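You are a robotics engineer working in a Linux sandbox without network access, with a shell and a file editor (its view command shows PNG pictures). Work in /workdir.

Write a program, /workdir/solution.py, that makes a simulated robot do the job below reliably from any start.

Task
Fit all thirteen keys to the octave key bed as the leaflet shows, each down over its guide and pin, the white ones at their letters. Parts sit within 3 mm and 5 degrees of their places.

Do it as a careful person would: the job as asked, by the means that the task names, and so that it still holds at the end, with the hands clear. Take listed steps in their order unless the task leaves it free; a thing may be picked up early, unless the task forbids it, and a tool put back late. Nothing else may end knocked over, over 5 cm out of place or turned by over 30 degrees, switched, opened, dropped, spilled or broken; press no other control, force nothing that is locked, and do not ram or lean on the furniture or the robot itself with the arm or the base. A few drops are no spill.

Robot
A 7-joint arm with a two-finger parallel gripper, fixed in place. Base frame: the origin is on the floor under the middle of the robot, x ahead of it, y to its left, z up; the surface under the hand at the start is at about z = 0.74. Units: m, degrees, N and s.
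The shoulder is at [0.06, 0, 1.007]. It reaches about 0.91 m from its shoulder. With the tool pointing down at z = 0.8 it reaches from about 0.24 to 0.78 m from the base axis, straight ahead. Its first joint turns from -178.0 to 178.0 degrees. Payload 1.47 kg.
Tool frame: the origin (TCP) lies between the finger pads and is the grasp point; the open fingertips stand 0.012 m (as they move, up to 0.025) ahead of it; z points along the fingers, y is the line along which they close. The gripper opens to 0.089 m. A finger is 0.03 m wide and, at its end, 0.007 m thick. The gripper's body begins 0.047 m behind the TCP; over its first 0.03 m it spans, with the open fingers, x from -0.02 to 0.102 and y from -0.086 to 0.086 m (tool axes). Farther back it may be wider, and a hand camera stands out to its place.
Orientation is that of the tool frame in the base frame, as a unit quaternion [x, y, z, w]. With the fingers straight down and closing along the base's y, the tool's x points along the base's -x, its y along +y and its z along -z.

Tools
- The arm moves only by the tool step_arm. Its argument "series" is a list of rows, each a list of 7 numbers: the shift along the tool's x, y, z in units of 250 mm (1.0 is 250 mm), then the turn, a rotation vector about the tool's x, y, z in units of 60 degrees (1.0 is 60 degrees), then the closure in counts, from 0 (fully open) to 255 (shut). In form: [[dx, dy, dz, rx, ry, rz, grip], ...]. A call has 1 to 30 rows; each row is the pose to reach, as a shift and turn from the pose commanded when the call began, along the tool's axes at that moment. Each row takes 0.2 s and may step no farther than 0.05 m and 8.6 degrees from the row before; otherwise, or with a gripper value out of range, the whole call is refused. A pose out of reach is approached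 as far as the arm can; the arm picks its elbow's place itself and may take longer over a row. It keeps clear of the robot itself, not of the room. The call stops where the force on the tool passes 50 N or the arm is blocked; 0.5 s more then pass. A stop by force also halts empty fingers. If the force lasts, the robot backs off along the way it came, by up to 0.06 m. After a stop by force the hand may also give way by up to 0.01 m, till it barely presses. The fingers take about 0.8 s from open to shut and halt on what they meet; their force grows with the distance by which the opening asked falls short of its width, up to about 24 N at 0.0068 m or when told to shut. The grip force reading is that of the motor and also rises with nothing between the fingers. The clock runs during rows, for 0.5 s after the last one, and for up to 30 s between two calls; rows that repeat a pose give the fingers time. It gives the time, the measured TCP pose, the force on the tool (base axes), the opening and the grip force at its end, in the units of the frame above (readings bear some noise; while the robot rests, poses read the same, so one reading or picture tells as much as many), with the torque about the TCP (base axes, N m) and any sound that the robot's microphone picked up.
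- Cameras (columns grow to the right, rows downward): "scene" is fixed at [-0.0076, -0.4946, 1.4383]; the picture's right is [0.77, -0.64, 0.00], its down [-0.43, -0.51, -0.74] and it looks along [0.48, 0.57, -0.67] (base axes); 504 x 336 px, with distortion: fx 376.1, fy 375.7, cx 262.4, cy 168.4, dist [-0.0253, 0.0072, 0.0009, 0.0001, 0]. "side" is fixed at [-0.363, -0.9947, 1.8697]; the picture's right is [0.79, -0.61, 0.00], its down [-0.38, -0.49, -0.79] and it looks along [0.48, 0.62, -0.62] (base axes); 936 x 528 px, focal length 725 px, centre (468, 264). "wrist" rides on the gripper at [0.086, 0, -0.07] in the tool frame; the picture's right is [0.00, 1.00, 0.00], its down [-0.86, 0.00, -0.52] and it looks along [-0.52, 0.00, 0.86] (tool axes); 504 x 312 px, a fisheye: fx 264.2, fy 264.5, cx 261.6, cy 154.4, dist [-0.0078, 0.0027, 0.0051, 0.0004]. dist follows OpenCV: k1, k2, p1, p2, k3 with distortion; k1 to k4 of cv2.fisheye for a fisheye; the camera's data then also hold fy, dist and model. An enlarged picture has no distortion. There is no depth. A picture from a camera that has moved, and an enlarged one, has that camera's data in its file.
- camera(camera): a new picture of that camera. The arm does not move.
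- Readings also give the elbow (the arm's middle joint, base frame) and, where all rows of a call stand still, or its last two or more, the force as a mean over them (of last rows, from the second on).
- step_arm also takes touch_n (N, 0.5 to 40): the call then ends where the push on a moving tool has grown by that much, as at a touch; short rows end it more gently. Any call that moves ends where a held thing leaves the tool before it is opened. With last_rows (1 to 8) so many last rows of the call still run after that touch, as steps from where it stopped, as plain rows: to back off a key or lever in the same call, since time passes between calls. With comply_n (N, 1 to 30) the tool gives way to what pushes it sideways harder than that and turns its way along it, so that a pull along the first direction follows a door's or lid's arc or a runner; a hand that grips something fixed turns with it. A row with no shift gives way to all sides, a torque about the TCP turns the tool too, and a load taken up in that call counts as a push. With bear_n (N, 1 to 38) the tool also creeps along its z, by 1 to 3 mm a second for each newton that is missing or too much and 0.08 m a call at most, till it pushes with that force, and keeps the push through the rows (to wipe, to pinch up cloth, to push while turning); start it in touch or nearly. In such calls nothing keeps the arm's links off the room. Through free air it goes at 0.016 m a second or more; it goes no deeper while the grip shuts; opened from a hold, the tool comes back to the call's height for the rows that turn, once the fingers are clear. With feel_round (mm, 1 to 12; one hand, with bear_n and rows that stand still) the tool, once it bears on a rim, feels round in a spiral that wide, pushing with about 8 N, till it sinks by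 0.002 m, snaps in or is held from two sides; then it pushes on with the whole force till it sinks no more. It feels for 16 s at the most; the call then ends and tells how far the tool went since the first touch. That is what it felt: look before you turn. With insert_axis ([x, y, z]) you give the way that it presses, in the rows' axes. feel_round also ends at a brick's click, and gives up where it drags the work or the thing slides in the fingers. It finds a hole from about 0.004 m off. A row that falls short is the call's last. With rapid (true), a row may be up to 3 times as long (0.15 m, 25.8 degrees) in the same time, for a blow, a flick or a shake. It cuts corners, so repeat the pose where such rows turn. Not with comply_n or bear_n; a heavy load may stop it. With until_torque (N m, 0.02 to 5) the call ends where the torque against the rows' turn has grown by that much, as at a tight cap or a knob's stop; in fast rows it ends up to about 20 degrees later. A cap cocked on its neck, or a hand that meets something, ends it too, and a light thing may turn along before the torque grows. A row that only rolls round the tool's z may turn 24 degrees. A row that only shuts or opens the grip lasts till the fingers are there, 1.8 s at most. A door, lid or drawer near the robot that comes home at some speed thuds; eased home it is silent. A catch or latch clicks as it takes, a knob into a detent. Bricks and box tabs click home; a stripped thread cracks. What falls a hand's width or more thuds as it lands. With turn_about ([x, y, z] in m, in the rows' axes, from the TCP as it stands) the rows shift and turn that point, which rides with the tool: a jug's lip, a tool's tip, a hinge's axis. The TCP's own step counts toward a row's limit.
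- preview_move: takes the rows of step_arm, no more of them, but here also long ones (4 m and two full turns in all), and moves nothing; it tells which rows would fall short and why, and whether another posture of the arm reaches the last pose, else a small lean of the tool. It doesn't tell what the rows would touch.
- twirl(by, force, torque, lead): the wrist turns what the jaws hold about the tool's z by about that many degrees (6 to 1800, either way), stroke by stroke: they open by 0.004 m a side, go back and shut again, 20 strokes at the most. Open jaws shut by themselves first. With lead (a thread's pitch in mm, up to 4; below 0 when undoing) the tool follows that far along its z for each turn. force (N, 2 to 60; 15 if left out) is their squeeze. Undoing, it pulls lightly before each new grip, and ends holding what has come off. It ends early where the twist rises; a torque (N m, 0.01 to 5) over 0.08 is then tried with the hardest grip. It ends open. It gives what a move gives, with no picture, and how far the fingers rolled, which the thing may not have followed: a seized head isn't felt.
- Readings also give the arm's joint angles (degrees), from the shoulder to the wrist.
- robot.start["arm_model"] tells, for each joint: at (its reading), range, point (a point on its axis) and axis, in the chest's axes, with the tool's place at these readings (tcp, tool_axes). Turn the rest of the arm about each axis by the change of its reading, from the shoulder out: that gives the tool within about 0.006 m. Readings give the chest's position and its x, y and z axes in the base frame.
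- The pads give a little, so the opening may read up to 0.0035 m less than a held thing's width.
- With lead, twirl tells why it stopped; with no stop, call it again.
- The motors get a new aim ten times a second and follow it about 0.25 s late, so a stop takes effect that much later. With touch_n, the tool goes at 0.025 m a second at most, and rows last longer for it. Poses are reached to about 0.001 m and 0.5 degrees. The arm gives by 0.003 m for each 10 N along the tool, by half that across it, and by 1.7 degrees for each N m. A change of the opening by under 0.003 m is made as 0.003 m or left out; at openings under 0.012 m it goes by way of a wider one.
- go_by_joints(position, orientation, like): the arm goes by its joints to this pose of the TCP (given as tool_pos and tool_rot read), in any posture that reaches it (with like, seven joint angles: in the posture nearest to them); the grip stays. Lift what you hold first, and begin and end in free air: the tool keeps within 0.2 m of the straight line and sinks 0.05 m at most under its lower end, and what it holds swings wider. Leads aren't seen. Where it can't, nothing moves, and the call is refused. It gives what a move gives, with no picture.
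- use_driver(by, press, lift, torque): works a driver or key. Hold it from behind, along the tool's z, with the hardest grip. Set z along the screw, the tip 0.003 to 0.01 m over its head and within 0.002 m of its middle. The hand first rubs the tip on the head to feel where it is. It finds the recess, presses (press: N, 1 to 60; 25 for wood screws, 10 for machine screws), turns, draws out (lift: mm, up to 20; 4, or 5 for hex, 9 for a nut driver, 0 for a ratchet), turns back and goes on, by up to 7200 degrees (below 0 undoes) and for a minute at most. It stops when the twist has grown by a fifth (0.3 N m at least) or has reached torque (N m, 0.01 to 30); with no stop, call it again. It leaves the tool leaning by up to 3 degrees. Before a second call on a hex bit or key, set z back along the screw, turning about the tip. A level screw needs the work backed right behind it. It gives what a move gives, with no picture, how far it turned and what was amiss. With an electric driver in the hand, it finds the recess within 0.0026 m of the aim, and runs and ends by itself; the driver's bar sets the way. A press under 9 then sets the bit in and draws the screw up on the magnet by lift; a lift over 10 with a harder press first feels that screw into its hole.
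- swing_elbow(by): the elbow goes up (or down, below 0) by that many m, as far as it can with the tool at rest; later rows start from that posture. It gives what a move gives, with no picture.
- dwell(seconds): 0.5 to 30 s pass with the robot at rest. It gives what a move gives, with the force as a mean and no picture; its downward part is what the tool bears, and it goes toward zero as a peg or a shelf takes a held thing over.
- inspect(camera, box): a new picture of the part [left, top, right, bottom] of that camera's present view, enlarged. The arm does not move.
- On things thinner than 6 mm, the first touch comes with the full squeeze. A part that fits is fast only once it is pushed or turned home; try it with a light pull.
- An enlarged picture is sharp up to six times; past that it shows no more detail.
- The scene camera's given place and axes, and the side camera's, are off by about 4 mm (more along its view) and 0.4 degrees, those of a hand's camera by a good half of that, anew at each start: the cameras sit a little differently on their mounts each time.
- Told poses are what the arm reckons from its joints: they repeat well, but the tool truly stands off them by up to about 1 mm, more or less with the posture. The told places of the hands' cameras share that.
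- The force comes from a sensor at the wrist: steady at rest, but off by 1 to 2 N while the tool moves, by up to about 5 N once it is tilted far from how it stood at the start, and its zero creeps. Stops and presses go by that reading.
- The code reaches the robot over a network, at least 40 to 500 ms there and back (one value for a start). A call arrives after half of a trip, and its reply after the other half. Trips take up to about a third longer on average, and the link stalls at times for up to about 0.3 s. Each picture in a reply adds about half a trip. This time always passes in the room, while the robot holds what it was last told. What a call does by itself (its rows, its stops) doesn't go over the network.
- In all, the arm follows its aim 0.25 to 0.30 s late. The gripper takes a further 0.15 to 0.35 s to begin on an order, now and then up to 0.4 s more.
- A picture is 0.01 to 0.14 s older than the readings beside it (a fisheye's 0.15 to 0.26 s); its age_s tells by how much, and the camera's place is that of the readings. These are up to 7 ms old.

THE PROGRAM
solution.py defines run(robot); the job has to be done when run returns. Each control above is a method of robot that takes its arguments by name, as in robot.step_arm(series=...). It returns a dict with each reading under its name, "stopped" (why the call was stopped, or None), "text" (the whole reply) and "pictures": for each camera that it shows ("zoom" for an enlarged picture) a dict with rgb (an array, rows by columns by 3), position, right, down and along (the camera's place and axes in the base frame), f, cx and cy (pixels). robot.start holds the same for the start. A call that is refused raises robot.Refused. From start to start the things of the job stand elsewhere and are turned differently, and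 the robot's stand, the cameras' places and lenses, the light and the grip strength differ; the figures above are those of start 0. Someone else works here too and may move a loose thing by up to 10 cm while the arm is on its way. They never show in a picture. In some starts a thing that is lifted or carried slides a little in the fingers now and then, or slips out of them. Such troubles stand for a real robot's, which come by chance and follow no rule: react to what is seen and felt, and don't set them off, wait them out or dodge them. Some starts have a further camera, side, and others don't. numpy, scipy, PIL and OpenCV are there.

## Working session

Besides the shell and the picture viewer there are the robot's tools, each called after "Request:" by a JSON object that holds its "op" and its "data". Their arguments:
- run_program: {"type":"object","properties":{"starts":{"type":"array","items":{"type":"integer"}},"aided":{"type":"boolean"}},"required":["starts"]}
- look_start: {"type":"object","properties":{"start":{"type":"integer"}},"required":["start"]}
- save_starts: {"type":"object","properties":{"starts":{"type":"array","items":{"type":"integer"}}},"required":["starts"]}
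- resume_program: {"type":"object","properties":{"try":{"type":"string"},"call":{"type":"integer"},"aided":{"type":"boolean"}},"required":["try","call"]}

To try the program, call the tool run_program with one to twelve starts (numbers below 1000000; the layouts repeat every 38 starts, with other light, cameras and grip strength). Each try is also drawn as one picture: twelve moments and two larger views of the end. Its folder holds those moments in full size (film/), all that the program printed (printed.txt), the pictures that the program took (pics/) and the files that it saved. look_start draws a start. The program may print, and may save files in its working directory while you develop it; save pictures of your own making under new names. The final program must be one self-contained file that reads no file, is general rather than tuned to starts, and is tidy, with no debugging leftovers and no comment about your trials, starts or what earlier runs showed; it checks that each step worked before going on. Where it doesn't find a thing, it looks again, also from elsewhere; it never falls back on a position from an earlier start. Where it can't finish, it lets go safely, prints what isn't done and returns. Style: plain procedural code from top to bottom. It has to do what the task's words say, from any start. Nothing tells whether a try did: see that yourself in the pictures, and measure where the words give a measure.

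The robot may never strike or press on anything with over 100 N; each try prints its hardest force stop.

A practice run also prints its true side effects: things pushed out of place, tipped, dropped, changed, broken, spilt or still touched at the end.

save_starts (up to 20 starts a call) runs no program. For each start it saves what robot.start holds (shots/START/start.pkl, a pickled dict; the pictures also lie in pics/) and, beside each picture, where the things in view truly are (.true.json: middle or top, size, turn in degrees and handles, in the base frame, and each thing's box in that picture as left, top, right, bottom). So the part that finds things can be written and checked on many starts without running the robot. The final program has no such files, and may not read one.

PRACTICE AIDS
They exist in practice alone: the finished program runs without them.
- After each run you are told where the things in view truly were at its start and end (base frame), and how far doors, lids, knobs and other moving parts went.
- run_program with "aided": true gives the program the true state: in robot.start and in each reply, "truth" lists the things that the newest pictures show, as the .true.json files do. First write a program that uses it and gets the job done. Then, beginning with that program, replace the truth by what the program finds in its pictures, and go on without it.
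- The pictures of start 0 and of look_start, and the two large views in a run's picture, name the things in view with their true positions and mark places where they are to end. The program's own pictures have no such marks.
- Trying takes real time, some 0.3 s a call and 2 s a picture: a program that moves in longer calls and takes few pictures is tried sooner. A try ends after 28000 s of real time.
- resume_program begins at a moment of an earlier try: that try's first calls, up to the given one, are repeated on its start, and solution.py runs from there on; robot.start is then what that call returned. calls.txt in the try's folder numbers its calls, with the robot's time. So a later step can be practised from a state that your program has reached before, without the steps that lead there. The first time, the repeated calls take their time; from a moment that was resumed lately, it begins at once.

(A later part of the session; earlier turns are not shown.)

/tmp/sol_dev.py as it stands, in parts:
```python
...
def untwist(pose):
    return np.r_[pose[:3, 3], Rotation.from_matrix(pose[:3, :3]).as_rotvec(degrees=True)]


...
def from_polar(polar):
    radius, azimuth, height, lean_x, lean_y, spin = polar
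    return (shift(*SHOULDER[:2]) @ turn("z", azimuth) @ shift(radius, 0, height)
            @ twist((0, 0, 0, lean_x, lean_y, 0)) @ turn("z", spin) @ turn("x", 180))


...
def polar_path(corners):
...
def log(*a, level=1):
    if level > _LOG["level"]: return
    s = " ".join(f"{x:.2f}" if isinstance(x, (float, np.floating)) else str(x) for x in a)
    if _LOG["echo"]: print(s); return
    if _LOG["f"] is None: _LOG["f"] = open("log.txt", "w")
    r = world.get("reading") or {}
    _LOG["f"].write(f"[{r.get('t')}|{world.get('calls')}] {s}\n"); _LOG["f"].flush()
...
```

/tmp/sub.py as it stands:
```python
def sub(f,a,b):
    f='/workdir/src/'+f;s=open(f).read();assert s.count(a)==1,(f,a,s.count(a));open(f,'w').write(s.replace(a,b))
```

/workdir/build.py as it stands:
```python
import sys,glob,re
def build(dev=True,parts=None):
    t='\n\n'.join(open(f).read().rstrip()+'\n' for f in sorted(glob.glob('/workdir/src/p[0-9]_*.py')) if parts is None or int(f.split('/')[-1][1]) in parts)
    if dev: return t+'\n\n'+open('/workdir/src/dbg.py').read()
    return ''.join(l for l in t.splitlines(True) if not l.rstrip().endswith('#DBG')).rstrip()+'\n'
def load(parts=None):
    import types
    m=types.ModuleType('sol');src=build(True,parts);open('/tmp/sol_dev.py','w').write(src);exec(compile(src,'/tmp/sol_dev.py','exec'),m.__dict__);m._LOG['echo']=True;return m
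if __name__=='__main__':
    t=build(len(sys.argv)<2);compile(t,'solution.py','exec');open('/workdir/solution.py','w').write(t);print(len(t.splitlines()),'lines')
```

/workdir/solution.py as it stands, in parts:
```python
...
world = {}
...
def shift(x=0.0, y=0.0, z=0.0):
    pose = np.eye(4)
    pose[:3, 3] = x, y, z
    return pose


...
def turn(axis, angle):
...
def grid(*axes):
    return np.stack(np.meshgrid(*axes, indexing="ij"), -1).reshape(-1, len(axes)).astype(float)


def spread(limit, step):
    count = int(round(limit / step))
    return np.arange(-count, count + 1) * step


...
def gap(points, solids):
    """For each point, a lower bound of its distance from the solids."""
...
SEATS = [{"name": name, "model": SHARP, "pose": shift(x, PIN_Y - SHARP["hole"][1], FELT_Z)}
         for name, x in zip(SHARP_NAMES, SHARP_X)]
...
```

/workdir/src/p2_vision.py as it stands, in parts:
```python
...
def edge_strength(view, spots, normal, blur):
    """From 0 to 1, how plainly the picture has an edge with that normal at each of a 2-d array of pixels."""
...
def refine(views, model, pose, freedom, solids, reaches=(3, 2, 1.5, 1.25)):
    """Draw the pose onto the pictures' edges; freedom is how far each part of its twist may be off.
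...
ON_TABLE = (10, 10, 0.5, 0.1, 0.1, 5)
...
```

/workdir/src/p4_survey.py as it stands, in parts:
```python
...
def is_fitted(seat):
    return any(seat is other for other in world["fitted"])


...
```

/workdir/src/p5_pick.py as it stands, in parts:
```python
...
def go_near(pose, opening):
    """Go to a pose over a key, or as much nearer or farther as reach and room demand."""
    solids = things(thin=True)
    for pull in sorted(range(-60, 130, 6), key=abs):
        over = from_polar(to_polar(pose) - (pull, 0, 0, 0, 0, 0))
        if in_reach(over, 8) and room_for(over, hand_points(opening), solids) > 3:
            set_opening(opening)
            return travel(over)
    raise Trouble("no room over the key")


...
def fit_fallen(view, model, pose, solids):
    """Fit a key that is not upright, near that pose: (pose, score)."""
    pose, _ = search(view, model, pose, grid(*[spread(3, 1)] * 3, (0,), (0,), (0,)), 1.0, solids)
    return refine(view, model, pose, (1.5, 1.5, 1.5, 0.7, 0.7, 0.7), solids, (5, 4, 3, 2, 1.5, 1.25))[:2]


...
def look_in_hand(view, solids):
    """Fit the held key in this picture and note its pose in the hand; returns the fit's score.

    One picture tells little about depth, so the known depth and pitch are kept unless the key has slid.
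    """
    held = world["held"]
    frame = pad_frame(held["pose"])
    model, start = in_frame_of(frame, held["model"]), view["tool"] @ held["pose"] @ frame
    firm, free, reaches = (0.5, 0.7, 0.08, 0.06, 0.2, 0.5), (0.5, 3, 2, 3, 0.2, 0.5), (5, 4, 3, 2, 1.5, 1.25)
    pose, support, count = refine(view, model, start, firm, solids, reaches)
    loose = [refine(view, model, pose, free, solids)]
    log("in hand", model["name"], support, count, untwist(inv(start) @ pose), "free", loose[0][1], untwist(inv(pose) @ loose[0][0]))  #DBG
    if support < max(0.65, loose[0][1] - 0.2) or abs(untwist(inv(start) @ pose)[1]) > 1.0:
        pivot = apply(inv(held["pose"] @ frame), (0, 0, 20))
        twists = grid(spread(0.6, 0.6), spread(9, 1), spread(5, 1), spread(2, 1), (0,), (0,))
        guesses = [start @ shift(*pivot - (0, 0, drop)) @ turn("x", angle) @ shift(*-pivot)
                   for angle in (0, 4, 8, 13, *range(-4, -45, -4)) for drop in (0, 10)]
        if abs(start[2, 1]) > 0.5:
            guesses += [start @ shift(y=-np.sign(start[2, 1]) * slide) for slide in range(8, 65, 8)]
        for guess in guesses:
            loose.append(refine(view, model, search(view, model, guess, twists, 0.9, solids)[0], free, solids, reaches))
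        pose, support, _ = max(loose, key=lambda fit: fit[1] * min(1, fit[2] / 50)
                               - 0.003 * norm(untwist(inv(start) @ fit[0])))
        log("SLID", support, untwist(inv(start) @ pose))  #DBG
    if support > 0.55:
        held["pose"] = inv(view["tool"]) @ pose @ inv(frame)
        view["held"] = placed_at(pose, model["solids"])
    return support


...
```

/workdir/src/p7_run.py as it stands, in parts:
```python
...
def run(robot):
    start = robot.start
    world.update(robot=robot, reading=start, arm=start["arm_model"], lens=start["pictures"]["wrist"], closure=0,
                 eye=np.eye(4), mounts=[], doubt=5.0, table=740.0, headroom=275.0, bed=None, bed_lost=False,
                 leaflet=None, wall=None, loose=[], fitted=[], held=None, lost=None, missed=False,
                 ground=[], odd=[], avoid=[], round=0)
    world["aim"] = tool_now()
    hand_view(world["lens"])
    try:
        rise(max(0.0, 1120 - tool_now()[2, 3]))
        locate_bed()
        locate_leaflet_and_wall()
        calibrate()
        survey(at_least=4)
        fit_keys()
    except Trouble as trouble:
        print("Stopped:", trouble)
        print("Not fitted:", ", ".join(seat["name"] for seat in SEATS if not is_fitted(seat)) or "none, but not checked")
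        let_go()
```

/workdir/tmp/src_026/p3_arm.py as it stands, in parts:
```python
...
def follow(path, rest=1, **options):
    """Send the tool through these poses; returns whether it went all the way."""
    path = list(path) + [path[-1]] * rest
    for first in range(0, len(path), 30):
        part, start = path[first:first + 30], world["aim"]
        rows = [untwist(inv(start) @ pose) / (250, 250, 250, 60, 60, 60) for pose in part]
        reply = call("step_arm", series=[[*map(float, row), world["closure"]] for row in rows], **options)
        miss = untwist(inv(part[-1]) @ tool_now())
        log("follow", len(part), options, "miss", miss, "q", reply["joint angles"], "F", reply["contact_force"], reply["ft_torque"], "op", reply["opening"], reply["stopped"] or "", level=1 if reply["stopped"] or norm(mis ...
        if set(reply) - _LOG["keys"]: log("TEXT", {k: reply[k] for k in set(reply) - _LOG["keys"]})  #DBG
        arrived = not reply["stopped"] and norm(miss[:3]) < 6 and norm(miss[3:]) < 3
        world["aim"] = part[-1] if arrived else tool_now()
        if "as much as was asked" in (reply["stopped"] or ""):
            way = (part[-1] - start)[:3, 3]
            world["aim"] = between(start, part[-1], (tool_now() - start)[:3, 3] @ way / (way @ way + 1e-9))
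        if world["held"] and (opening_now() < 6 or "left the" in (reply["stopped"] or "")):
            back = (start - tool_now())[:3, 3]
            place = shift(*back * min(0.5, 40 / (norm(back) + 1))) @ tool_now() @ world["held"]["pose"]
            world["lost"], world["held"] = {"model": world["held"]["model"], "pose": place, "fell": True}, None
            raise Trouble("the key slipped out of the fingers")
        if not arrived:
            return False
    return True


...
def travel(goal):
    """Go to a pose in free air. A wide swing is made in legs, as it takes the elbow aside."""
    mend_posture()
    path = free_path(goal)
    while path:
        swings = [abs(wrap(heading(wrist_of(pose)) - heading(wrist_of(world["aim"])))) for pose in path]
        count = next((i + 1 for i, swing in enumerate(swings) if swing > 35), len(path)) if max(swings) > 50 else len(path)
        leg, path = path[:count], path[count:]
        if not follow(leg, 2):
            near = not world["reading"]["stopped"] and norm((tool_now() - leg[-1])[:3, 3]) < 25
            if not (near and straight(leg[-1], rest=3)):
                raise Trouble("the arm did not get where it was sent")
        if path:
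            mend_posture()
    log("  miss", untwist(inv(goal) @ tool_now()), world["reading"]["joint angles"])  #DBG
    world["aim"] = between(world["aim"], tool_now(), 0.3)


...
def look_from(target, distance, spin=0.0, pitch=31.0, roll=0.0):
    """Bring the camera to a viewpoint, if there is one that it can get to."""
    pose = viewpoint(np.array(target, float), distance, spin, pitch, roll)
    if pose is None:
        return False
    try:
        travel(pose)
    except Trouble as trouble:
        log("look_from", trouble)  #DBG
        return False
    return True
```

```bash
cd /workdir; cat > /tmp/x.py <<'EOF'
import build, numpy as np
m=build.load()
np.set_printoptions(precision=2,suppress=True,linewidth=200)
for a,b in (([454.94,25.81,864,0,0,-164.24],[598.5,54.72,864.21,0,-0.13,167.74]),([338.04,29.72,864,0,0,73.45],[619.56,40.25,863.9,0.05,0.15,-171.58])):
    a,b=np.array(a),np.array(b)
    p=m.polar_path([a,b]); s=m.from_polar(a)
    print(len(p))
    for i,q in enumerate(p[:30]):
        print(i+1,m.untwist(np.linalg.inv(s)@q), m.untwist(np.linalg.inv(p[i-1] if i else s)@q))
EOF
python3 - < /tmp/x.py; grep -h -A1 "travel .* 2 \(2[6-9]\|[34][0-9]\)$" runs/02[3-9]*/log.txt runs/030*/log.txt | grep -v "^--" | cut -c1-200 | head -60; cat runs/030_start12/printed.txt | head
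```

```text
49
1 [-4.08  3.75 -0.    0.   -0.   -7.37] [-4.08  3.75 -0.    0.   -0.   -7.37]
2 [ -8.12   7.57  -0.01   0.    -0.   -14.73] [-4.5   3.27 -0.    0.   -0.   -7.37]
3 [-12.14  11.46  -0.01   0.    -0.01 -22.1 ] [-4.87  2.74 -0.    0.   -0.   -7.37]
4 [-16.12  15.42  -0.02   0.01  -0.01 -29.46] [-5.18  2.17 -0.    0.   -0.   -7.37]
5 [-20.06  19.45  -0.02   0.01  -0.01 -36.83] [-5.42  1.57 -0.    0.   -0.   -7.37]
6 [-23.97  23.55  -0.03   0.01  -0.01 -44.19] [-5.59  0.94 -0.    0.   -0.   -7.37]
7 [-27.85  27.72  -0.03   0.01  -0.02 -51.56] [-5.69  0.29 -0.    0.   -0.   -7.37]
8 [-31.69  31.96  -0.03   0.01  -0.02 -58.92] [-5.71 -0.37 -0.    0.   -0.   -7.37]
9 [-35.49  36.27  -0.04   0.02  -0.02 -66.29] [-5.65 -1.03 -0.    0.   -0.   -7.37]
10 [-39.25  40.64  -0.04   0.02  -0.02 -73.65] [-5.52 -1.68 -0.    0.   -0.   -7.37]
11 [-42.97  45.09  -0.05   0.02  -0.02 -81.02] [-5.31 -2.32 -0.    0.   -0.   -7.37]
12 [-46.65  49.6   -0.05   0.03  -0.02 -88.38] [-5.03 -2.93 -0.    0.   -0.   -7.37]
13 [-50.28  54.18  -0.06   0.03  -0.02 -95.75] [-4.68 -3.51 -0.    0.    0.   -7.37]
14 [ -53.88   58.83   -0.06    0.04   -0.02 -103.11] [-4.26 -4.04 -0.    0.    0.   -7.37]
15 [ -57.43   63.54   -0.06    0.04   -0.02 -110.48] [-3.79 -4.53 -0.    0.    0.   -7.37]
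16 [ -60.93   68.32   -0.07    0.05   -0.02 -117.84] [-3.25 -4.95 -0.    0.    0.   -7.37]
17 [ -64.39   73.17   -0.07    0.05   -0.02 -125.21] [-2.67 -5.32 -0.    0.    0.   -7.37]
18 [ -67.8    78.08   -0.08    0.06   -0.02 -132.57] [-2.05 -5.62 -0.    0.    0.   -7.37]
19 [ -71.16   83.06   -0.08    0.06   -0.02 -139.94] [-1.39 -5.84 -0.    0.    0.   -7.37]
20 [ -74.47   88.1    -0.09    0.07   -0.02 -147.3 ] [-0.71 -5.99 -0.    0.    0.   -7.37]
21 [ -77.73   93.21   -0.09    0.08   -0.01 -154.67] [-0.01 -6.06 -0.    0.    0.   -7.37]
22 [ -80.95   98.37   -0.09    0.08   -0.01 -162.03] [ 0.69 -6.05 -0.    0.    0.   -7.37]
23 [ -84.11  103.61   -0.1     0.09   -0.   -169.4 ] [ 1.39 -5.95 -0.    0.    0.   -7.37]
24 [ -87.21  108.9    -0.1     0.1    -0.   -176.76] [ 2.08 -5.78 -0.    0.    0.   -7.37]
25 [-90.27 114.26  -0.11  -0.1   -0.01 175.87] [ 2.75 -5.52 -0.    0.    0.   -7.37]
26 [-93.26 119.67  -0.11  -0.1   -0.01 168.51] [ 3.38 -5.19 -0.    0.    0.   -7.37]
27 [-96.2  125.15  -0.12  -0.1   -0.02 161.14] [ 3.97 -4.78 -0.   -0.    0.   -7.37]
28 [-99.09 130.69  -0.12  -0.1   -0.02 153.78] [ 4.52 -4.31 -0.   -0.    0.   -7.37]
29 [-101.92  136.29   -0.12   -0.1    -0.03  146.41] [ 5.01 -3.77 -0.   -0.    0.   -7.37]
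30 [-104.68  141.94   -0.13   -0.1    -0.03  139.05] [ 5.44 -3.18 -0.   -0.    0.   -7.37]
32
1 [ 4.41  7.86  0.    0.   -0.    7.33] [ 4.41  7.86  0.    0.   -0.    7.33]
2 [ 8.92 15.68  0.01  0.01 -0.   14.66] [ 5.47  7.18  0.    0.   -0.    7.33]
3 [13.52 23.46  0.01  0.01 -0.   21.98] [ 6.42  6.36  0.    0.   -0.    7.33]
4 [18.21 31.2   0.01  0.02 -0.   29.31] [ 7.25  5.42  0.    0.   -0.    7.33]
5 [23.   38.89  0.02  0.02 -0.01 36.64] [ 7.94  4.37  0.    0.   -0.    7.33]
6 [27.88 46.54  0.02  0.03 -0.01 43.97] [ 8.48  3.23 -0.    0.   -0.    7.33]
7 [32.85 54.15  0.02  0.03 -0.02 51.3 ] [ 8.86  2.02 -0.    0.   -0.    7.33]
8 [37.91 61.71  0.02  0.04 -0.02 58.62] [ 9.06  0.78 -0.    0.   -0.    7.33]
9 [43.06 69.22  0.03  0.04 -0.03 65.95] [ 9.1  -0.49 -0.    0.   -0.    7.33]
10 [48.3  76.69  0.03  0.04 -0.03 73.28] [ 8.96 -1.74 -0.    0.   -0.    7.33]
11 [53.63 84.11  0.03  0.04 -0.04 80.61] [ 8.64 -2.97 -0.    0.   -0.    7.33]
12 [59.06 91.49  0.04  0.05 -0.05 87.94] [ 8.16 -4.15 -0.    0.   -0.    7.33]
13 [64.57 98.81  0.04  0.05 -0.06 95.27] [ 7.52 -5.24 -0.   -0.   -0.    7.33]
14 [ 70.17 106.08   0.04   0.05  -0.06 102.59] [ 6.73 -6.24 -0.01 -0.   -0.    7.33]
15 [ 75.86 113.31   0.05   0.05  -0.07 109.92] [ 5.81 -7.13 -0.01 -0.   -0.    7.33]
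16 [ 81.64 120.48   0.05   0.04  -0.08 117.25] [ 4.77 -7.88 -0.01 -0.   -0.    7.33]
17 [ 87.5  127.6    0.05   0.04  -0.09 124.58] [ 3.64 -8.47 -0.01 -0.   -0.    7.33]
18 [ 93.46 134.66   0.06   0.04  -0.11 131.91] [ 2.44 -8.91 -0.01 -0.   -0.    7.33]
19 [ 99.5  141.68   0.06   0.03  -0.12 139.23] [ 1.18 -9.18 -0.01 -0.   -0.    7.33]
20 [105.62 148.63   0.06   0.03  -0.13 146.56] [-0.1  -9.27 -0.01 -0.   -0.    7.33]
21 [111.84 155.54   0.07   0.02  -0.14 153.89] [-1.38 -9.18 -0.01 -0.   -0.    7.33]
22 [118.14 162.38   0.07   0.01  -0.15 161.22] [-2.64 -8.92 -0.01 -0.   -0.    7.33]
23 [124.52 169.17   0.07   0.    -0.17 168.55] [-3.86 -8.48 -0.01 -0.   -0.    7.33]
24 [130.99 175.91   0.08  -0.01  -0.18 175.87] [-5.   -7.88 -0.01 -0.    0.    7.33]
25 [ 137.55  182.58    0.08    0.03    0.19 -176.8 ] [-6.06 -7.13 -0.01 -0.    0.    7.33]
26 [ 144.18  189.19    0.08    0.04    0.19 -169.47] [-7.   -6.23 -0.01 -0.    0.    7.33]
27 [ 150.91  195.75    0.08    0.05    0.18 -162.14] [-7.81 -5.22 -0.01 -0.    0.    7.33]
28 [ 157.71  202.24    0.09    0.07    0.18 -154.81] [-8.47 -4.09 -0.01 -0.    0.    7.33]
29 [ 164.6   208.68    0.09    0.08    0.18 -147.48] [-8.97 -2.89 -0.01 -0.    0.    7.33]
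30 [ 171.57  215.05    0.09    0.09    0.17 -140.16] [-9.3  -1.63 -0.01 -0.    0.    7.33]
[26.8|12] travel [373.26 -13.67 964.38  -4.77  -1.5  -72.6 ] 2 26
[33.1|13] follow 28 {} miss [-0.06  0.18  0.18  0.32  0.04  0.17] q [-73.4, -35.9, 54.0, 136.4, 26.4, 66.0, 51.0] F [0.0, -0.3, 0.4] [0.04, 0.01, 0.0] op 0.09 
[82.4|40] travel [645.56 -42.79 861.45   0.01  -0.04 127.63] 2 28
[89.2|41] follow 30 {} miss [-0.49 -0.39  0.65 -0.03  0.26 -0.06] q [-17.6, 46.7, -38.3, 75.8, 29.5, 67.3, -143.2] F [-0.4, -0.2, 0.2] [0.02, -0.07, 0.0] op 0.02 
[3.8|2] travel [ 366.07   -3.71 1092.5    -0.1   -31.     -0.19] 2 29
[10.4|3] follow 30 {} miss [ 0.42 -0.03  0.25 -0.18  0.22 -0.14] q [1.9, -46.8, -4.1, 146.4, -5.6, 49.2, 4.6] F [0.2, 0.6, -0.4] [-0.08, 0.01, -0.04] op 0.09 
[70.9|40] travel [ 422.22  -37.04  862.87   -0.03    0.01 -175.6 ] 2 33
[78.3|41] follow 30 {} miss [-0.08 -0.1   0.33  0.07  0.04  0.06] q [-47.3, -5.0, 17.9, 138.7, -0.6, 44.0, 164.5] F [-0.1, 0.6, 0.3] [-0.07, 0.0, 0.0] op 0.02 
[89.5|48] travel [454.87   5.26 865.8   -0.04  -0.01  -7.23] 2 29
[96.4|49] follow 30 {} miss [ 0.44 -0.23  0.5   0.15 -0.37  0.32] q [60.2, 9.5, -55.9, 128.3, 10.8, 47.1, -0.5] F [-0.1, 0.2, 0.0] [-0.03, -0.01, 0.01] op 0.01 
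[43.8|22] travel [ 342.62   44.89 1032.65  -14.81  -27.23  -28.54] 2 28
[50.7|23] follow 30 {} miss [ 0.47  0.34 -0.01  0.04 -0.07 -0.1 ] q [33.7, -50.4, 17.5, 155.3, -3.3, 47.0, 33.5] F [0.1, -0.1, -0.1] [0.02, 0.03, 0.04] op 0.09 
[1.3|1] travel [ 398.37   15.62 1092.6    -0.01  -31.     -0.01] 2 31
[8.2|2] follow 30 {} miss [ 0.76 -0.28 -0.26 -0.09 -0.19 -0.11] q [15.5, -38.2, -1.3, 140.8, -1.5, 47.5, 5.7] F [0.3, 0.2, 0.3] [0.0, 0.03, 0.02] op 0.09 
[563.3|305] travel [609.02  72.38 861.64  -0.02   0.   -42.95] 2 27
[570.5|306] follow 29 {} miss [ 0.42  0.28  0.54 -0.16  0.18 -0.01] q [90.8, 34.8, -23.4, 89.4, 15.0, 58.9, 34.0] F [-0.6, -0.2, 0.3] [0.0, -0.07, 0.0] op 0.03 
[582.0|313] travel [626.72  56.01 864.26   0.11   0.04 168.21] 2 26
[588.6|314] follow 28 {} miss [-0.14 -0.34 -0.34  0.25 -0.13 -0.08] q [31.9, 40.7, 33.2, 82.8, -23.7, 63.5, -154.9] F [-0.8, -0.2, 0.2] [0.01, -0.11, 0.01] op 0.02 
[761.6|410] travel [644.95  62.17 864.6    0.06  -0.16 162.05] 2 27
[768.3|411] follow 29 {} miss [-0.1   0.8  -0.2   0.19 -0.08  0.06] q [36.5, 46.6, 39.0, 75.9, -29.8, 67.6, -146.3] F [-0.7, 0.0, 0.3] [-0.01, -0.1, -0.01] op 0.02 
[827.6|448] travel [534.48  47.62 947.03  25.79 -16.94   4.23] 2 27
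[834.4|449] follow 29 {} miss [-0.07  0.08 -0.03  0.02  0.05 -0.07] q [52.8, 6.1, -14.7, 119.2, 40.8, 49.0, -39.4] F [-0.9, -0.6, 1.0] [-0.01, -0.09, -0.08] op 0.09 
[1.9|1] travel [ 395.94   -1.24 1092.67   -0.02  -31.     -0.03] 2 28
[8.6|2] follow 30 {} miss [ 0.35 -0.46 -0.3  -0.16 -0.15  0.11] q [8.0, -40.1, -7.1, 142.4, -8.4, 46.8, 6.8] F [-0.2, 0.1, 0.1] [0.0, -0.03, 0.0] op 0.09 
[70.5|38] travel [ 517.84  -25.54  862.33   -0.01    0.01 -173.07] 2 30
[78.0|39] follow 30 {} miss [-0.61  0.31 -0.07  0.01  0.1  -0.08] q [-11.3, 16.8, -15.1, 114.4, 5.6, 49.6, 169.0] F [-0.1, 0.3, 0.3] [-0.06, -0.03, 0.01] op 0.02 
[87.6|46] travel [415.54  -3.18 865.78   0.01   0.02  99.78] 2 40
[94.3|47] follow 30 {} miss [ 0.15 -0.4   0.1  -0.04  0.13  0.02] q [-14.1, 2.7, 5.4, 131.9, -0.3, 45.4, -31.3] F [-0.1, 0.1, -0.1] [-0.02, -0.02, 0.01] op 0.01 
[433.4|270] travel [ 430.31  -41.07  861.74   -0.01   -0.01 -118.05] 2 35
[440.4|271] follow 30 {} miss [ 0.04  0.04  0.21  0.26 -0.01 -0.05] q [-8.9, 2.3, -27.7, 133.5, 1.6, 44.2, 84.8] F [-0.6, 0.8, -0.5] [-0.11, -0.09, 0.02] op 0.03 
[454.0|280] travel [487.09  -8.27 864.47   0.09   0.04 104.87] 2 35
[460.7|281] follow 30 {} miss [ 0.12 -0.38 -0.24 -0.01 -0.16 -0.1 ] q [-6.8, 9.4, -6.2, 123.4, 1.2, 47.4, -74.0] F [-0.2, -0.1, -0.8] [0.0, -0.04, 0.02] op 0.02 
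[1.4|1] travel [ 345.24   10.19 1092.9    -0.    -31.     -0.  ] 2 27
[7.9|2] follow 29 {} miss [ 0.19  0.83 -0.    0.04 -0.02 -0.04] q [-5.0, -52.4, 10.6, 148.1, 14.5, 53.4, -11.9] F [0.9, -0.7, 0.1] [0.08, 0.12, 0.06] op 0.09 
[24.7|12] travel [421.61  -9.6  959.14  -4.78  -1.47 -72.9 ] 2 26
[30.9|13] follow 28 {} miss [-0.06 -0.21 -0.37  0.08  0.12 -0.13] q [-54.9, -13.6, 44.9, 128.9, 5.6, 59.4, 68.9] F [0.2, -0.1, -0.1] [0.02, 0.03, 0.0] op 0.09 
[2.1|1] travel [ 364.02   18.04 1104.92   -0.01  -16.     -0.04] 2 29
[8.9|2] follow 30 {} miss [-0.17  0.01  0.49  0.11  0.2   0.01] q [9.3, -35.5, 6.2, 130.8, 4.9, 68.4, -4.3] F [-0.1, 0.3, 0.2] [-0.04, -0.01, -0.01] op 0.09 
[75.7|39] travel [ 579.02  -29.1   861.35   -0.03   -0.03 -141.02] 2 27
[83.2|40] follow 29 {} miss [ 0.29 -0.78 -0.85  0.19  0.02  0.12] q [-7.4, 29.2, -25.8, 98.4, 14.8, 55.6, 131.6] F [0.1, -0.4, 0.0] [0.07, 0.02, -0.01] op 0.02 
[184.4|103] travel [477.48 -13.99 983.73   0.   -30.     0.  ] 2 26
[190.8|104] follow 28 {} miss [-0.17 -0.36  0.29 -0.17  0.02 -0.01] q [-0.9, -16.8, -13.2, 143.2, -9.2, 23.3, 6.9] F [0.4, 0.2, -0.1] [-0.02, 0.04, -0.02] op 0.09 
[202.8|113] travel [ 579.52  -13.35  861.64    0.      0.   -166.8 ] 2 28
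[216.5|114] follow 30 {} miss [ 0.25  0.22  0.44  0.11  0.11 -0.16] q [-2.5, 27.6, -12.7, 98.5, 6.9, 54.8, 162.2] F [0.2, 0.0, 0.4] [-0.01, 0.02, 0.0] op 0.02 
[730.6|428] travel [632.04  37.11 860.2    0.01  -0.02 103.41] 2 32
[737.7|429] follow 30 {} miss [ 0.1  -0.06  0.32  0.11  0.14  0.  ] q [24.0, 34.6, 16.2, 88.1, -10.7, 58.9, -83.0] F [0.5, -0.3, 0.6] [0.04, 0.06, -0.01] op 0.03 
[70.1|39] travel [672.25  72.01 862.49   0.03  -0.04 143.13] 2 27
[77.4|40] follow 29 {} miss [ 0.54 -0.22  0.79  0.12  0.15 -0.14] q [49.3, 53.9, 40.6, 64.1, -33.4, 73.0, -128.2] F [-0.1, -0.5, -0.1] [0.08, -0.03, 0.0] op 0.02 
[343.9|210] travel [416.95  52.85 897.    34.66  36.04 136.12] 2 34
[350.5|211] follow 30 {} miss [-0.34 -0.39 -0.72 -0.06  0.16  0.1 ] q [30.1, 26.0, 10.1, 100.6, 21.1, 94.6, -128.4] F [0.3, 0.3, -1.9] [-0.07, 0.23, 0.04] op 0.03 
[383.0|225] travel [386.82  53.71 859.45 -39.9   -0.18  90.26] 2 36
[389.7|226] follow 30 {} miss [-0.62  0.08  0.08  0.09 -0.06 -0.01] q [56.5, 7.7, 16.2, 130.0, -39.3, 69.1, -10.2] F [0.4, 0.0, 0.7] [0.09, 0.12, -0.04] op 0.01 
[197.4|116] travel [ 552.88   31.04  863.61    0.01    0.   -165.66] 2 36
[204.6|117] follow 30 {} miss [ 0.08  0.3  -0.32 -0.22  0.32  0.19] q [69.1, 26.6, -37.9, 105.9, 19.5, 54.4, 112.5] F [-0.1, 0.3, 0.0] [-0.04, -0.01, 0.01] op 0.02 
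[217.8|125] travel [558.34  57.45 866.73  -0.01  -0.35  77.06] 2 36
[224.6|126] follow 30 {} miss [ 0.    0.52  0.23 -0.14 -0.06 -0.19] q [24.2, 26.0, 32.9, 104.3, -17.2, 54.2, -25.3] F [0.2, 0.2, -0.5] [-0.03, 0.03, 0.0] op 0.01 
[568.0|339] travel [567.76  76.27 865.54   0.08   0.08 -45.22] 2 31
[574.8|340] follow 30 {} miss [ 0.32 -0.07 -0.16  0.17 -0.07 -0.1 ] q [91.2, 25.7, -16.7, 101.0, 9.2, 54.6, 32.3] F [-0.1, 0.3, -0.1] [-0.06, -0.01, 0.0] op 0.01 
[4.3|2] travel [ 429.25   43.98 1092.71   -0.    -31.     -0.  ] 2 34
[10.9|3] follow 30 {} miss [-0.35 -0.05 -0.25 -0.15 -0.02 -0.04] q [24.2, -31.5, 10.5, 134.3, 8.6, 49.8, 13.0] F [0.4, -0.2, 0.7] [0.03, 0.09, 0.07] op 0.09 
```

```bash
cd /workdir; cat /tmp/sub.py; cat stress.sh src/stress.py; cat > /tmp/x.py <<'EOF'
exec(open('/tmp/sub.py').read())
sub('src/p3_arm.py','''    for first in range(0, len(path), 30):
        part, start = path[first:first + 30], world["aim"]
        rows = [untwist(inv(start) @ pose) / (250, 250, 250, 60, 60, 60) for pose in part]
''','''    while path:
        start = world["aim"]
        rows = [untwist(inv(start) @ pose) / (250, 250, 250, 60, 60, 60) for pose in path[:30]]
        rows = rows[:1] + list(itertools.takewhile(lambda row: 60 * norm(row[3:]) < 165, rows[1:]))
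        part, path = path[:len(rows)], path[len(rows):]
''')
sub('src/p3_arm.py','''    """Send the tool through these poses; returns whether it went all the way."""''',
'''    """Send the tool through these poses, less than half a turn in a call; returns whether it went all the way."""''')
sub('src/p3_arm.py','''    except Trouble as trouble:
        log("look_from", trouble)  #DBG
''','''    except Trouble:
        log("look_from", __import__("sys").exc_info()[1])  #DBG
''')
sub('src/p5_pick.py','''            return travel(over)
''','''            travel(over)
            return
''')
EOF
python3 - < /tmp/x.py; python3 build.py final; awk 'length>120{print FILENAME":"FNR": "length}' solution.py
cat > /tmp/lint.py <<'EOF'
import ast,re,collections
src=open('/workdir/solution.py').read(); t=ast.parse(src)
loads=collections.Counter(n.id for n in ast.walk(t) if isinstance(n,ast.Name) and isinstance(n.ctx,ast.Load))
for n in t.body:
    names=[]
    if isinstance(n,(ast.FunctionDef,ast.ClassDef)): names=[n.name]
    elif isinstance(n,ast.Assign): names=[x.id for tg in n.targets for x in ast.walk(tg) if isinstance(x,ast.Name)]
    elif isinstance(n,(ast.Import,ast.ImportFrom)): names=[a.asname or a.name for a in n.names]
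    for x in names:
        if not loads[x] and x!='run': print('unused global',x)
    if isinstance(n,ast.FunctionDef):
        st={x.id for x in ast.walk(n) if isinstance(x,ast.Name) and isinstance(x.ctx,ast.Store)}|{a.arg for f in ast.walk(n) if isinstance(f,(ast.FunctionDef,ast.Lambda)) for a in f.args.args}|{h.name for h in ast.walk(n) if isinstance(h,ast.ExceptHandler) and h.name}
        ld={x.id for x in ast.walk(n) if isinstance(x,ast.Name) and isinstance(x.ctx,ast.Load)}
        for x in st-ld-{'_'}: print('unused local',n.name,x)
import builtins
defined=set(dir(builtins))|{x.id for x in ast.walk(t) if isinstance(x,ast.Name) and isinstance(x.ctx,ast.Store)}|{a.arg for f in ast.walk(t) if isinstance(f,(ast.FunctionDef,ast.Lambda)) for a in f.args.args+[f.args.vararg,f.args.kwarg] if a}|{f.name for f in ast.walk(t) if isinstance(f,(ast.FunctionDef,ast.ClassDef,ast.ExceptHandler))}|{a.asname or a.name for n in ast.walk(t) if isinstance(n,(ast.Import,ast.ImportFrom)) for a in n.names}
print('undefined',set(loads)-defined)
print(collections.Counter(re.findall(r'world\["(\w+)"\]',src)))
print([l for l in src.splitlines() if '#' in l])
EOF
python3 /tmp/lint.py
```

```text
def sub(f,a,b):
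    f='/workdir/src/'+f;s=open(f).read();assert s.count(a)==1,(f,a,s.count(a));open(f,'w').write(s.replace(a,b))
#!/bin/bash
cd /workdir; python3 build.py; echo "SEED = ${1:-0}" >> solution.py; cat src/stress.py >> solution.py
_follow, _run, _S = follow, run, {"n": 0}
def follow(path, rest=1, **options):
    rng = _S["rng"]
    near = world["held"] and norm((path[-1] - world["bed"])[:2, 3]) < 130 and path[-1][2, 3] > world["table"] + 100
    if near and len(path) >= 3 and not options and len(world["fitted"]) in _S["at"]:
        _S["at"].remove(len(world["fitted"]))
        k = int(rng.integers(max(1, len(path) - 4), len(path) + 1))
        part, start = (list(path) + [path[-1]] * 4)[:k + 2][-29:], world["aim"]
        rows = [untwist(inv(start) @ pose) / (250, 250, 250, 60, 60, 60) for pose in part]
        shut = int((FULL_OPENING - opening_now() - 8) / 0.348)
        call("step_arm", series=[[*map(float, row), shut if i >= k - 2 else 255] for i, row in enumerate(rows)])
        world["aim"] = part[-1]
        log("NOTE STRESS drop", world["held"]["model"]["name"], k, len(path), untwist(inv(world["bed"]) @ tool_now())[:3])
        held, world["held"] = world["held"], None
        _follow([world["aim"]], 4)
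        if opening_now() > 6:
            world["held"] = held
            return _follow(path[k + 2:] or [path[-1]], rest)
        back = (start - tool_now())[:3, 3]
        world["lost"] = {"model": held["model"], "pose": shift(*back * min(0.5, 40 / (norm(back) + 1))) @ tool_now() @ held["pose"], "fell": True}
        raise Trouble("the key slipped out of the fingers")
    return _follow(path, rest, **options)
def run(robot):
    _S["rng"] = np.random.default_rng(int(np.asarray(robot.start["pictures"]["wrist"]["rgb"]).sum()) + SEED)
    _S["at"] = [int(_S["rng"].integers(0, 5)), int(_S["rng"].integers(5, 9)), int(_S["rng"].integers(9, 13))]
    _run(robot)
2060 lines
solution.py:710: 123
solution.py:822: 123
solution.py:831: 121
solution.py:1104: 123
solution.py:1215: 122
solution.py:1515: 122
solution.py:1633: 125
solution.py:2059: 121
unused local fit_key count
unused local look_from trouble
unused local look_in_hand count
undefined set()
Counter({'bed': 33, 'held': 29, 'aim': 23, 'table': 20, 'loose': 15, 'fitted': 13, 'round': 10, 'reading': 9, 'lost': 8, 'leaflet': 6, 'mount': 5, 'bed_lost': 4, 'missed': 4, 'eye': 3, 'doubt': 3, 'robot': 3, 'closure': 3, 'wall': 3, 'mounts': 3, 'odd': 3, 'ground': 2, 'headroom': 2, 'arm': 2, 'lens': 2, 'avoid': 2})
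['# ---------------------------------------------------------------- measures', '# ---------------------------------------------------------------- poses and solids', '# ---------------------------------------------------------------- models of the things', '# ---------------------------------------------------------------- pictures', '# ---------------------------------------------------------------- fitting a model to edges', '# ---------------------------------------------------------------- finding the bed, the leaflet and the wall', '# ---------------------------------------------------------------- finding keys', '# ---------------------------------------------------------------- finding a key that has fallen', '# ---------------------------------------------------------------- moving the arm', '# ---------------------------------------------------------------- looking', '# ---------------------------------------------------------------- getting to know the table', '# ---------------------------------------------------------------- picking a key up', '# ---------------------------------------------------------------- setting a key down, and pushing one free', '# ---------------------------------------------------------------- fitting a key to the bed', '# ---------------------------------------------------------------- the job']Traceback (most recent call last):
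  File "<stdin>", line 2, in <module>
  File "<string>", line 2, in sub
FileNotFoundError: [Errno 2] No such file or directory: '/workdir/src/src/p3_arm.py'
```

```bash
cd /workdir; sed -i "s#'src/#'#g" /tmp/x.py; python3 - < /tmp/x.py; python3 build.py final; awk 'length>120{print FNR": "$0}' solution.py; grep -n "count" src/p2_vision.py | sed -n 1,60p | grep -n "ON_TABLE"
```

```text
2063 lines
710:         strips = [grid((x,), spread(48, 8), (15,)) for x in (-24, 24)] + [grid((-4, 0, 4), (y,), (15,)) for y in (-70, 70)]
822:     lines = lines[(lengths > 18) & (lengths < 155) & (heights.min(1) > 0) & (heights.mean(1) > 6) & (heights.max(1) < 160)]
831:         strengths.append(edge_strength(view, spots, normal / (norm(normal, axis=-1, keepdims=True) + 1e-9), 1.0).mean(1))
1106:         count = next((i + 1 for i, swing in enumerate(swings) if swing > 35), len(path)) if max(swings) > 50 else len(path)
1217:     for spin, pitch, roll in ((0, 52, 0), (-75, 5, 0), (-30, 25, 24), (0, 5, 0), (30, 25, -24), (75, 5, 0), (100, 35, 0)):
1518:             fits += [fit_fallen(view, model, shift(*aside) @ key["pose"], solids) for aside in grid(*[spread(15, 5)] * 2)]
1636:     places.sort(key=lambda place: norm(place - centre) + 0.3 * norm(place - here) - 2 * min(gap(place[None], solids)[0], 60))
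2062:         print("Not fitted:", ", ".join(seat["name"] for seat in SEATS if not is_fitted(seat)) or "none, but not checked")
20:404:    pose, support, count = refine(view, model, pose, ON_TABLE, solids, (2, 1.5, 1.25))
```

```bash
cd /workdir; cat > /tmp/x.py <<'EOF'
exec(open('/tmp/sub.py').read())
sub('p2_vision.py','''        strips = [grid((x,), spread(48, 8), (15,)) for x in (-24, 24)] + [grid((-4, 0, 4), (y,), (15,)) for y in (-70, 70)]
''','''        strips = [grid((x,), spread(48, 8), (15,)) for x in (-24, 24)]
        strips += [grid((-4, 0, 4), (y,), (15,)) for y in (-70, 70)]
''')
sub('p2_vision.py','''    lines = lines[(lengths > 18) & (lengths < 155) & (heights.min(1) > 0) & (heights.mean(1) > 6) & (heights.max(1) < 160)]
''','''    lines = lines[(lengths > 18) & (lengths < 155)
                  & (heights.min(1) > 0) & (heights.mean(1) > 6) & (heights.max(1) < 160)]
''')
sub('p2_vision.py','''        strengths.append(edge_strength(view, spots, normal / (norm(normal, axis=-1, keepdims=True) + 1e-9), 1.0).mean(1))
''','''        normal /= norm(normal, axis=-1, keepdims=True) + 1e-9
        strengths.append(edge_strength(view, spots, normal, 1.0).mean(1))
''')
sub('p2_vision.py','''    pose, support, count = refine(view, model, pose, ON_TABLE, solids, (2, 1.5, 1.25))
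''','''    pose, support, _ = refine(view, model, pose, ON_TABLE, solids, (2, 1.5, 1.25))
''')
sub('p3_arm.py','''        count = next((i + 1 for i, swing in enumerate(swings) if swing > 35), len(path)) if max(swings) > 50 else len(path)
''','''        count = next(i + 1 for i, swing in enumerate(swings) if swing > 35) if max(swings) > 50 else len(path)
''')
sub('p4_survey.py','''    for spin, pitch, roll in ((0, 52, 0), (-75, 5, 0), (-30, 25, 24), (0, 5, 0), (30, 25, -24), (75, 5, 0), (100, 35, 0)):
''','''    for spin, pitch, roll in ((0, 52, 0), (-75, 5, 0), (-30, 25, 24), (0, 5, 0),
                              (30, 25, -24), (75, 5, 0), (100, 35, 0)):
''')
sub('p5_pick.py','''            fits += [fit_fallen(view, model, shift(*aside) @ key["pose"], solids) for aside in grid(*[spread(15, 5)] * 2)]
''','''            fits += [fit_fallen(view, model, shift(*aside) @ key["pose"], solids)
                     for aside in grid(spread(15, 5), spread(15, 5))]
''')
sub('p5_pick.py','''    places.sort(key=lambda place: norm(place - centre) + 0.3 * norm(place - here) - 2 * min(gap(place[None], solids)[0], 60))
''','''    places.sort(key=lambda place: norm(place - centre) + 0.3 * norm(place - here)
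                - 2 * min(gap(place[None], solids)[0], 60))
''')
sub('p5_pick.py','''    pose, support, count = refine(view, model, start, firm, solids, reaches)
''','''    pose, support, _ = refine(view, model, start, firm, solids, reaches)
''')
sub('p5_pick.py','''log("in hand", model["name"], support, count, ''','''log("in hand", model["name"], support, ''')
sub('p7_run.py','''        print("Stopped:", trouble)
        print("Not fitted:", ", ".join(seat["name"] for seat in SEATS if not is_fitted(seat)) or "none, but not checked")
''','''        waiting = [seat["name"] for seat in SEATS if not is_fitted(seat)]
        print("Stopped:", trouble)
        print(f"Not fitted: {', '.join(waiting)}" if waiting else "The last check of the row is not done")
''')
EOF
python3 - < /tmp/x.py; python3 build.py final; awk 'length>120{print FNR": "$0}' solution.py; python3 /tmp/lint.py | head -5
cat > src/stress_bed.py <<'EOF'
_seat_key, _run, _S = seat_key, run, {}
def seat_key(seat):
    if len(world["fitted"]) in _S["at"]:
        _S["at"].remove(len(world["fitted"]))
        rng = _S["rng"]
        a, r = rng.uniform(0, 360), rng.uniform(15, 95)
        off = shift(*turn("z", a)[:2, 0] * r) @ turn("z", rng.uniform(-12, 12) * (rng.random() < 0.5))
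        log("NOTE STRESS bed", untwist(off), untwist(world["bed"]))
        world["bed"] = world["bed"] @ off
    _seat_key(seat)
_refind = refind_bed
def refind_bed():
    _refind()
    log("NOTE refound", untwist(world["bed"]))
def run(robot):
    _S["rng"] = np.random.default_rng(int(np.asarray(robot.start["pictures"]["wrist"]["rgb"]).sum()))
    _S["at"] = [int(_S["rng"].integers(0, 5)), int(_S["rng"].integers(5, 9)), int(_S["rng"].integers(10, 13))]
    _run(robot)
EOF
python3 build.py; cat src/stress_bed.py >> solution.py
```

```text
2070 lines
undefined set()
Counter({'bed': 33, 'held': 29, 'aim': 23, 'table': 20, 'loose': 15, 'fitted': 13, 'round': 10, 'reading': 9, 'lost': 8, 'leaflet': 6, 'mount': 5, 'bed_lost': 4, 'missed': 4, 'eye': 3, 'doubt': 3, 'robot': 3, 'closure': 3, 'wall': 3, 'mounts': 3, 'odd': 3, 'ground': 2, 'headroom': 2, 'arm': 2, 'lens': 2, 'avoid': 2})
['# ---------------------------------------------------------------- measures', '# ---------------------------------------------------------------- poses and solids', '# ---------------------------------------------------------------- models of the things', '# ---------------------------------------------------------------- pictures', '# ---------------------------------------------------------------- fitting a model to edges', '# ---------------------------------------------------------------- finding the bed, the leaflet and the wall', '# ---------------------------------------------------------------- finding keys', '# ---------------------------------------------------------------- finding a key that has fallen', '# ---------------------------------------------------------------- moving the arm', '# ---------------------------------------------------------------- looking', '# ----------------------------------------------------------------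 getting to know the table', '# ---------------------------------------------------------------- picking a key up', '# ---------------------------------------------------------------- setting a key down, and pushing one free', '# ---------------------------------------------------------------- fitting a key to the bed', '# ---------------------------------------------------------------- the job']
2169 lines
```

Request:
{"op": "run_program", "data": {"starts": [2,12,6,21], "aided": true}}

```text
start 2: the program ran to its end; ended at 829 s after 488 calls; force stops 0; side effects: none; picture: runs/031_start2/film.png
truly, at the start (base frame, m): octave key bed middle [0.43, 0.409, 0.762], turned 139.0 degrees; low c note key middle [0.343, 0.215, 0.75], turned 13.0 degrees; d note key middle [0.22, 0.328, 0.75], turned -124.0 degrees; e note key middle [0.556, 0.301, 0.75], turned -49.0 degrees; f note key middle [0.539, 0.13, 0.75], turned -42.0 degrees; g note key middle [0.279, 0.476, 0.75], turned -38.0 degrees; a note key middle [0.664, 0.262, 0.75], turned -52.0 degrees; b note key middle [0.121, 0.5, 0.75], turned 140.0 degrees; high c note key middle [0.235, 0.689, 0.75], turned -25.0 degrees; sharp key middle [0.323, 0.632, 0.755], turned -41.0 degrees; sharp key middle [0.145, 0.447, 0.755], turned -39.0 degrees; sharp key middle [0.629, 0.312, 0.755], turned -51.0 degrees; sharp key middle [0.616, 0.106, 0.755], turned -20.0 degrees; sharp key middle [0.432, 0.112, 0.755], turned -26.0 degrees
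truly, at the end (base frame, m): octave key bed middle [0.43, 0.409, 0.762], turned 139.0 degrees; low c note key middle [0.501, 0.365, 0.77], turned 139.0 degrees; d note key middle [0.483, 0.38, 0.77], turned 139.0 degrees; e note key middle [0.466, 0.396, 0.77], turned 139.0 degrees; f note key middle [0.448, 0.412, 0.77], turned 138.0 degrees; g note key middle [0.43, 0.427, 0.77], turned 139.0 degrees; a note key middle [0.413, 0.442, 0.77], turned 139.0 degrees; b note key middle [0.395, 0.458, 0.77], turned 139.0 degrees; high c note key middle [0.377, 0.474, 0.77], turned 138.0 degrees; sharp key middle [0.425, 0.398, 0.775], turned 138.0 degrees; sharp key middle [0.385, 0.434, 0.775], turned 138.0 degrees; sharp key middle [0.405, 0.416, 0.775], turned 138.0 degrees; sharp key middle [0.456, 0.371, 0.775], turned 139.0 degrees; sharp key middle [0.478, 0.352, 0.775], turned 139.0 degrees; key module leaflet middle [0.595, 0.625, 0.873], turned -39.0 degrees
truly, parts that move: notebook cover turns from 0 (shut) to 178 (open) degrees: -0 at the start, -0 to -0 on the way, -0 at the end

start 12: the program ran to its end; ended at 897 s after 536 calls; force stops 0; side effects: none; picture: runs/031_start12/film.png
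truly, at the start (base frame, m): octave key bed middle [0.352, 0.456, 0.762], turned 132.0 degrees; low c note key middle [0.358, 0.231, 0.75], turned 129.0 degrees; d note key middle [0.129, 0.481, 0.75], turned -62.0 degrees; e note key middle [0.522, 0.405, 0.75], turned -47.0 degrees; f note key middle [0.433, 0.166, 0.75], turned 132.0 degrees; g note key middle [0.273, 0.609, 0.75], turned 132.0 degrees; a note key middle [0.605, 0.338, 0.75], turned -43.0 degrees; b note key middle [0.02, 0.597, 0.75], turned 150.0 degrees; high c note key middle [0.181, 0.749, 0.75], turned 68.0 degrees; sharp key middle [0.252, 0.661, 0.755], turned -48.0 degrees; sharp key middle [0.056, 0.497, 0.755], turned -36.0 degrees; sharp key middle [0.619, 0.408, 0.755], turned 134.0 degrees; sharp key middle [0.691, 0.32, 0.755], turned 108.0 degrees; sharp key middle [0.295, 0.254, 0.755], turned -29.0 degrees
truly, at the end (base frame, m): octave key bed middle [0.352, 0.456, 0.762], turned 132.0 degrees; low c note key middle [0.418, 0.404, 0.77], turned 132.0 degrees; d note key middle [0.402, 0.422, 0.77], turned 133.0 degrees; e note key middle [0.387, 0.439, 0.77], turned 132.0 degrees; f note key middle [0.37, 0.457, 0.77], turned 132.0 degrees; g note key middle [0.355, 0.474, 0.77], turned 132.0 degrees; a note key middle [0.339, 0.492, 0.77], turned 133.0 degrees; b note key middle [0.323, 0.509, 0.77], turned 133.0 degrees; high c note key middle [0.307, 0.526, 0.77], turned 132.0 degrees; sharp key middle [0.346, 0.446, 0.775], turned 132.0 degrees; sharp key middle [0.375, 0.416, 0.775], turned 132.0 degrees; sharp key middle [0.328, 0.467, 0.775], turned 132.0 degrees; sharp key middle [0.31, 0.486, 0.775], turned 132.0 degrees; sharp key middle [0.393, 0.395, 0.775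], turned 132.0 degrees; key module leaflet middle [0.547, 0.687, 0.873], turned -42.0 degrees
truly, parts that move: notebook cover turns from 0 (shut) to 178 (open) degrees: -0 at the start, -0 to -0 on the way, -0 at the end

start 6: the program ran to its end; ended at 729 s after 471 calls; force stops 0; side effects: none; picture: runs/031_start6/film.png
truly, at the start (base frame, m): octave key bed middle [0.456, 0.022, 0.762], turned -10.0 degrees; low c note key middle [0.388, -0.148, 0.75], turned -90.0 degrees; d note key middle [0.396, 0.215, 0.75], turned -90.0 degrees; e note key middle [0.581, -0.141, 0.75], turned -84.0 degrees; f note key middle [0.403, -0.255, 0.75], turned -110.0 degrees; g note key middle [0.572, 0.199, 0.75], turned -83.0 degrees; a note key middle [0.579, -0.241, 0.75], turned 94.0 degrees; b note key middle [0.372, 0.33, 0.75], turned 81.0 degrees; high c note key middle [0.73, 0.324, 0.75], turned -76.0 degrees; sharp key middle [0.569, 0.29, 0.755], turned 61.0 degrees; sharp key middle [0.38, 0.26, 0.755], turned -96.0 degrees; sharp key middle [0.601, -0.192, 0.755], turned -94.0 degrees; sharp key middle [0.639, -0.317, 0.755], turned -113.0 degrees; sharp key middle [0.373, -0.195, 0.755], turned -90.0 degrees
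truly, at the end (base frame, m): octave key bed middle [0.456, 0.022, 0.762], turned -10.0 degrees; low c note key middle [0.373, 0.023, 0.77], turned -10.0 degrees; d note key middle [0.396, 0.019, 0.77], turned -10.0 degrees; e note key middle [0.419, 0.015, 0.77], turned -9.0 degrees; f note key middle [0.442, 0.011, 0.77], turned -10.0 degrees; g note key middle [0.466, 0.007, 0.77], turned -10.0 degrees; a note key middle [0.489, 0.003, 0.77], turned -10.0 degrees; b note key middle [0.512, -0.001, 0.77], turned -10.0 degrees; high c note key middle [0.535, -0.005, 0.77], turned -10.0 degrees; sharp key middle [0.481, 0.03, 0.775], turned -10.0 degrees; sharp key middle [0.386, 0.045, 0.775], turned -9.0 degrees; sharp key middle [0.508, 0.025, 0.775], turned -10.0 degrees; sharp key middle [0.454, 0.034, 0.775], turned -10.0 degrees; sharp key middle [0.414, 0.04, 0.775], turned -10.0 degrees; key module leaflet middle [0.788, -0.012, 0.873], turned -87.0 degrees
truly, parts that move: notebook cover turns from 0 (shut) to 178 (open) degrees: -0 at the start, -0 to -0 on the way, -0 at the end

start 21: the program ran to its end; ended at 1133 s after 624 calls; force stops 0; side effects: none; picture: runs/031_start21/film.png
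truly, at the start (base frame, m): octave key bed middle [0.404, 0.096, 0.762], turned 178.0 degrees; low c note key middle [0.348, -0.088, 0.75], turned -97.0 degrees; d note key middle [0.343, 0.246, 0.75], turned -93.0 degrees; e note key middle [0.519, -0.072, 0.75], turned -85.0 degrees; f note key middle [0.343, -0.235, 0.75], turned 69.0 degrees; g note key middle [0.516, 0.249, 0.75], turned -92.0 degrees; a note key middle [0.519, -0.203, 0.75], turned -108.0 degrees; b note key middle [0.339, 0.406, 0.75], turned 170.0 degrees; high c note key middle [0.526, 0.412, 0.75], turned 51.0 degrees; sharp key middle [0.527, 0.308, 0.755], turned -99.0 degrees; sharp key middle [0.372, 0.289, 0.755], turned -83.0 degrees; sharp key middle [0.594, -0.133, 0.755], turned 94.0 degrees; sharp key middle [0.548, -0.284, 0.755], turned 100.0 degrees; sharp key middle [0.367, -0.13, 0.755], turned -90.0 degrees; notebook cover middle [0.547, -0.543, 0.767], turned to -0.0 degrees (shut 0.0, open 178.0); blue notebook middle [0.547, -0.542, 0.758], turned -92.0 degrees
truly, at the end (base frame, m): octave key bed middle [0.404, 0.096, 0.762], turned 178.0 degrees; low c note key middle [0.487, 0.108, 0.77], turned 178.0 degrees; d note key middle [0.463, 0.109, 0.77], turned 178.0 degrees; e note key middle [0.44, 0.109, 0.77], turned 179.0 degrees; f note key middle [0.416, 0.11, 0.77], turned 179.0 degrees; g note key middle [0.393, 0.11, 0.77], turned 178.0 degrees; a note key middle [0.37, 0.111, 0.77], turned 178.0 degrees; b note key middle [0.346, 0.112, 0.77], turned 178.0 degrees; high c note key middle [0.322, 0.113, 0.77], turned 178.0 degrees; sharp key middle [0.407, 0.085, 0.775], turned 178.0 degrees; sharp key middle [0.353, 0.087, 0.775], turned 178.0 degrees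; sharp key middle [0.38, 0.086, 0.775], turned 178.0 degrees; sharp key middle [0.449, 0.084, 0.775], turned 178.0 degrees; sharp key middle [0.477, 0.084, 0.775], turned 179.0 degrees; key module leaflet middle [0.73, 0.139, 0.873], turned -96.0 degrees
truly, parts that move: notebook cover turns from 0 (shut) to 178 (open) degrees: -0 at the start, -0 to -0 on the way, -0 at the end
```

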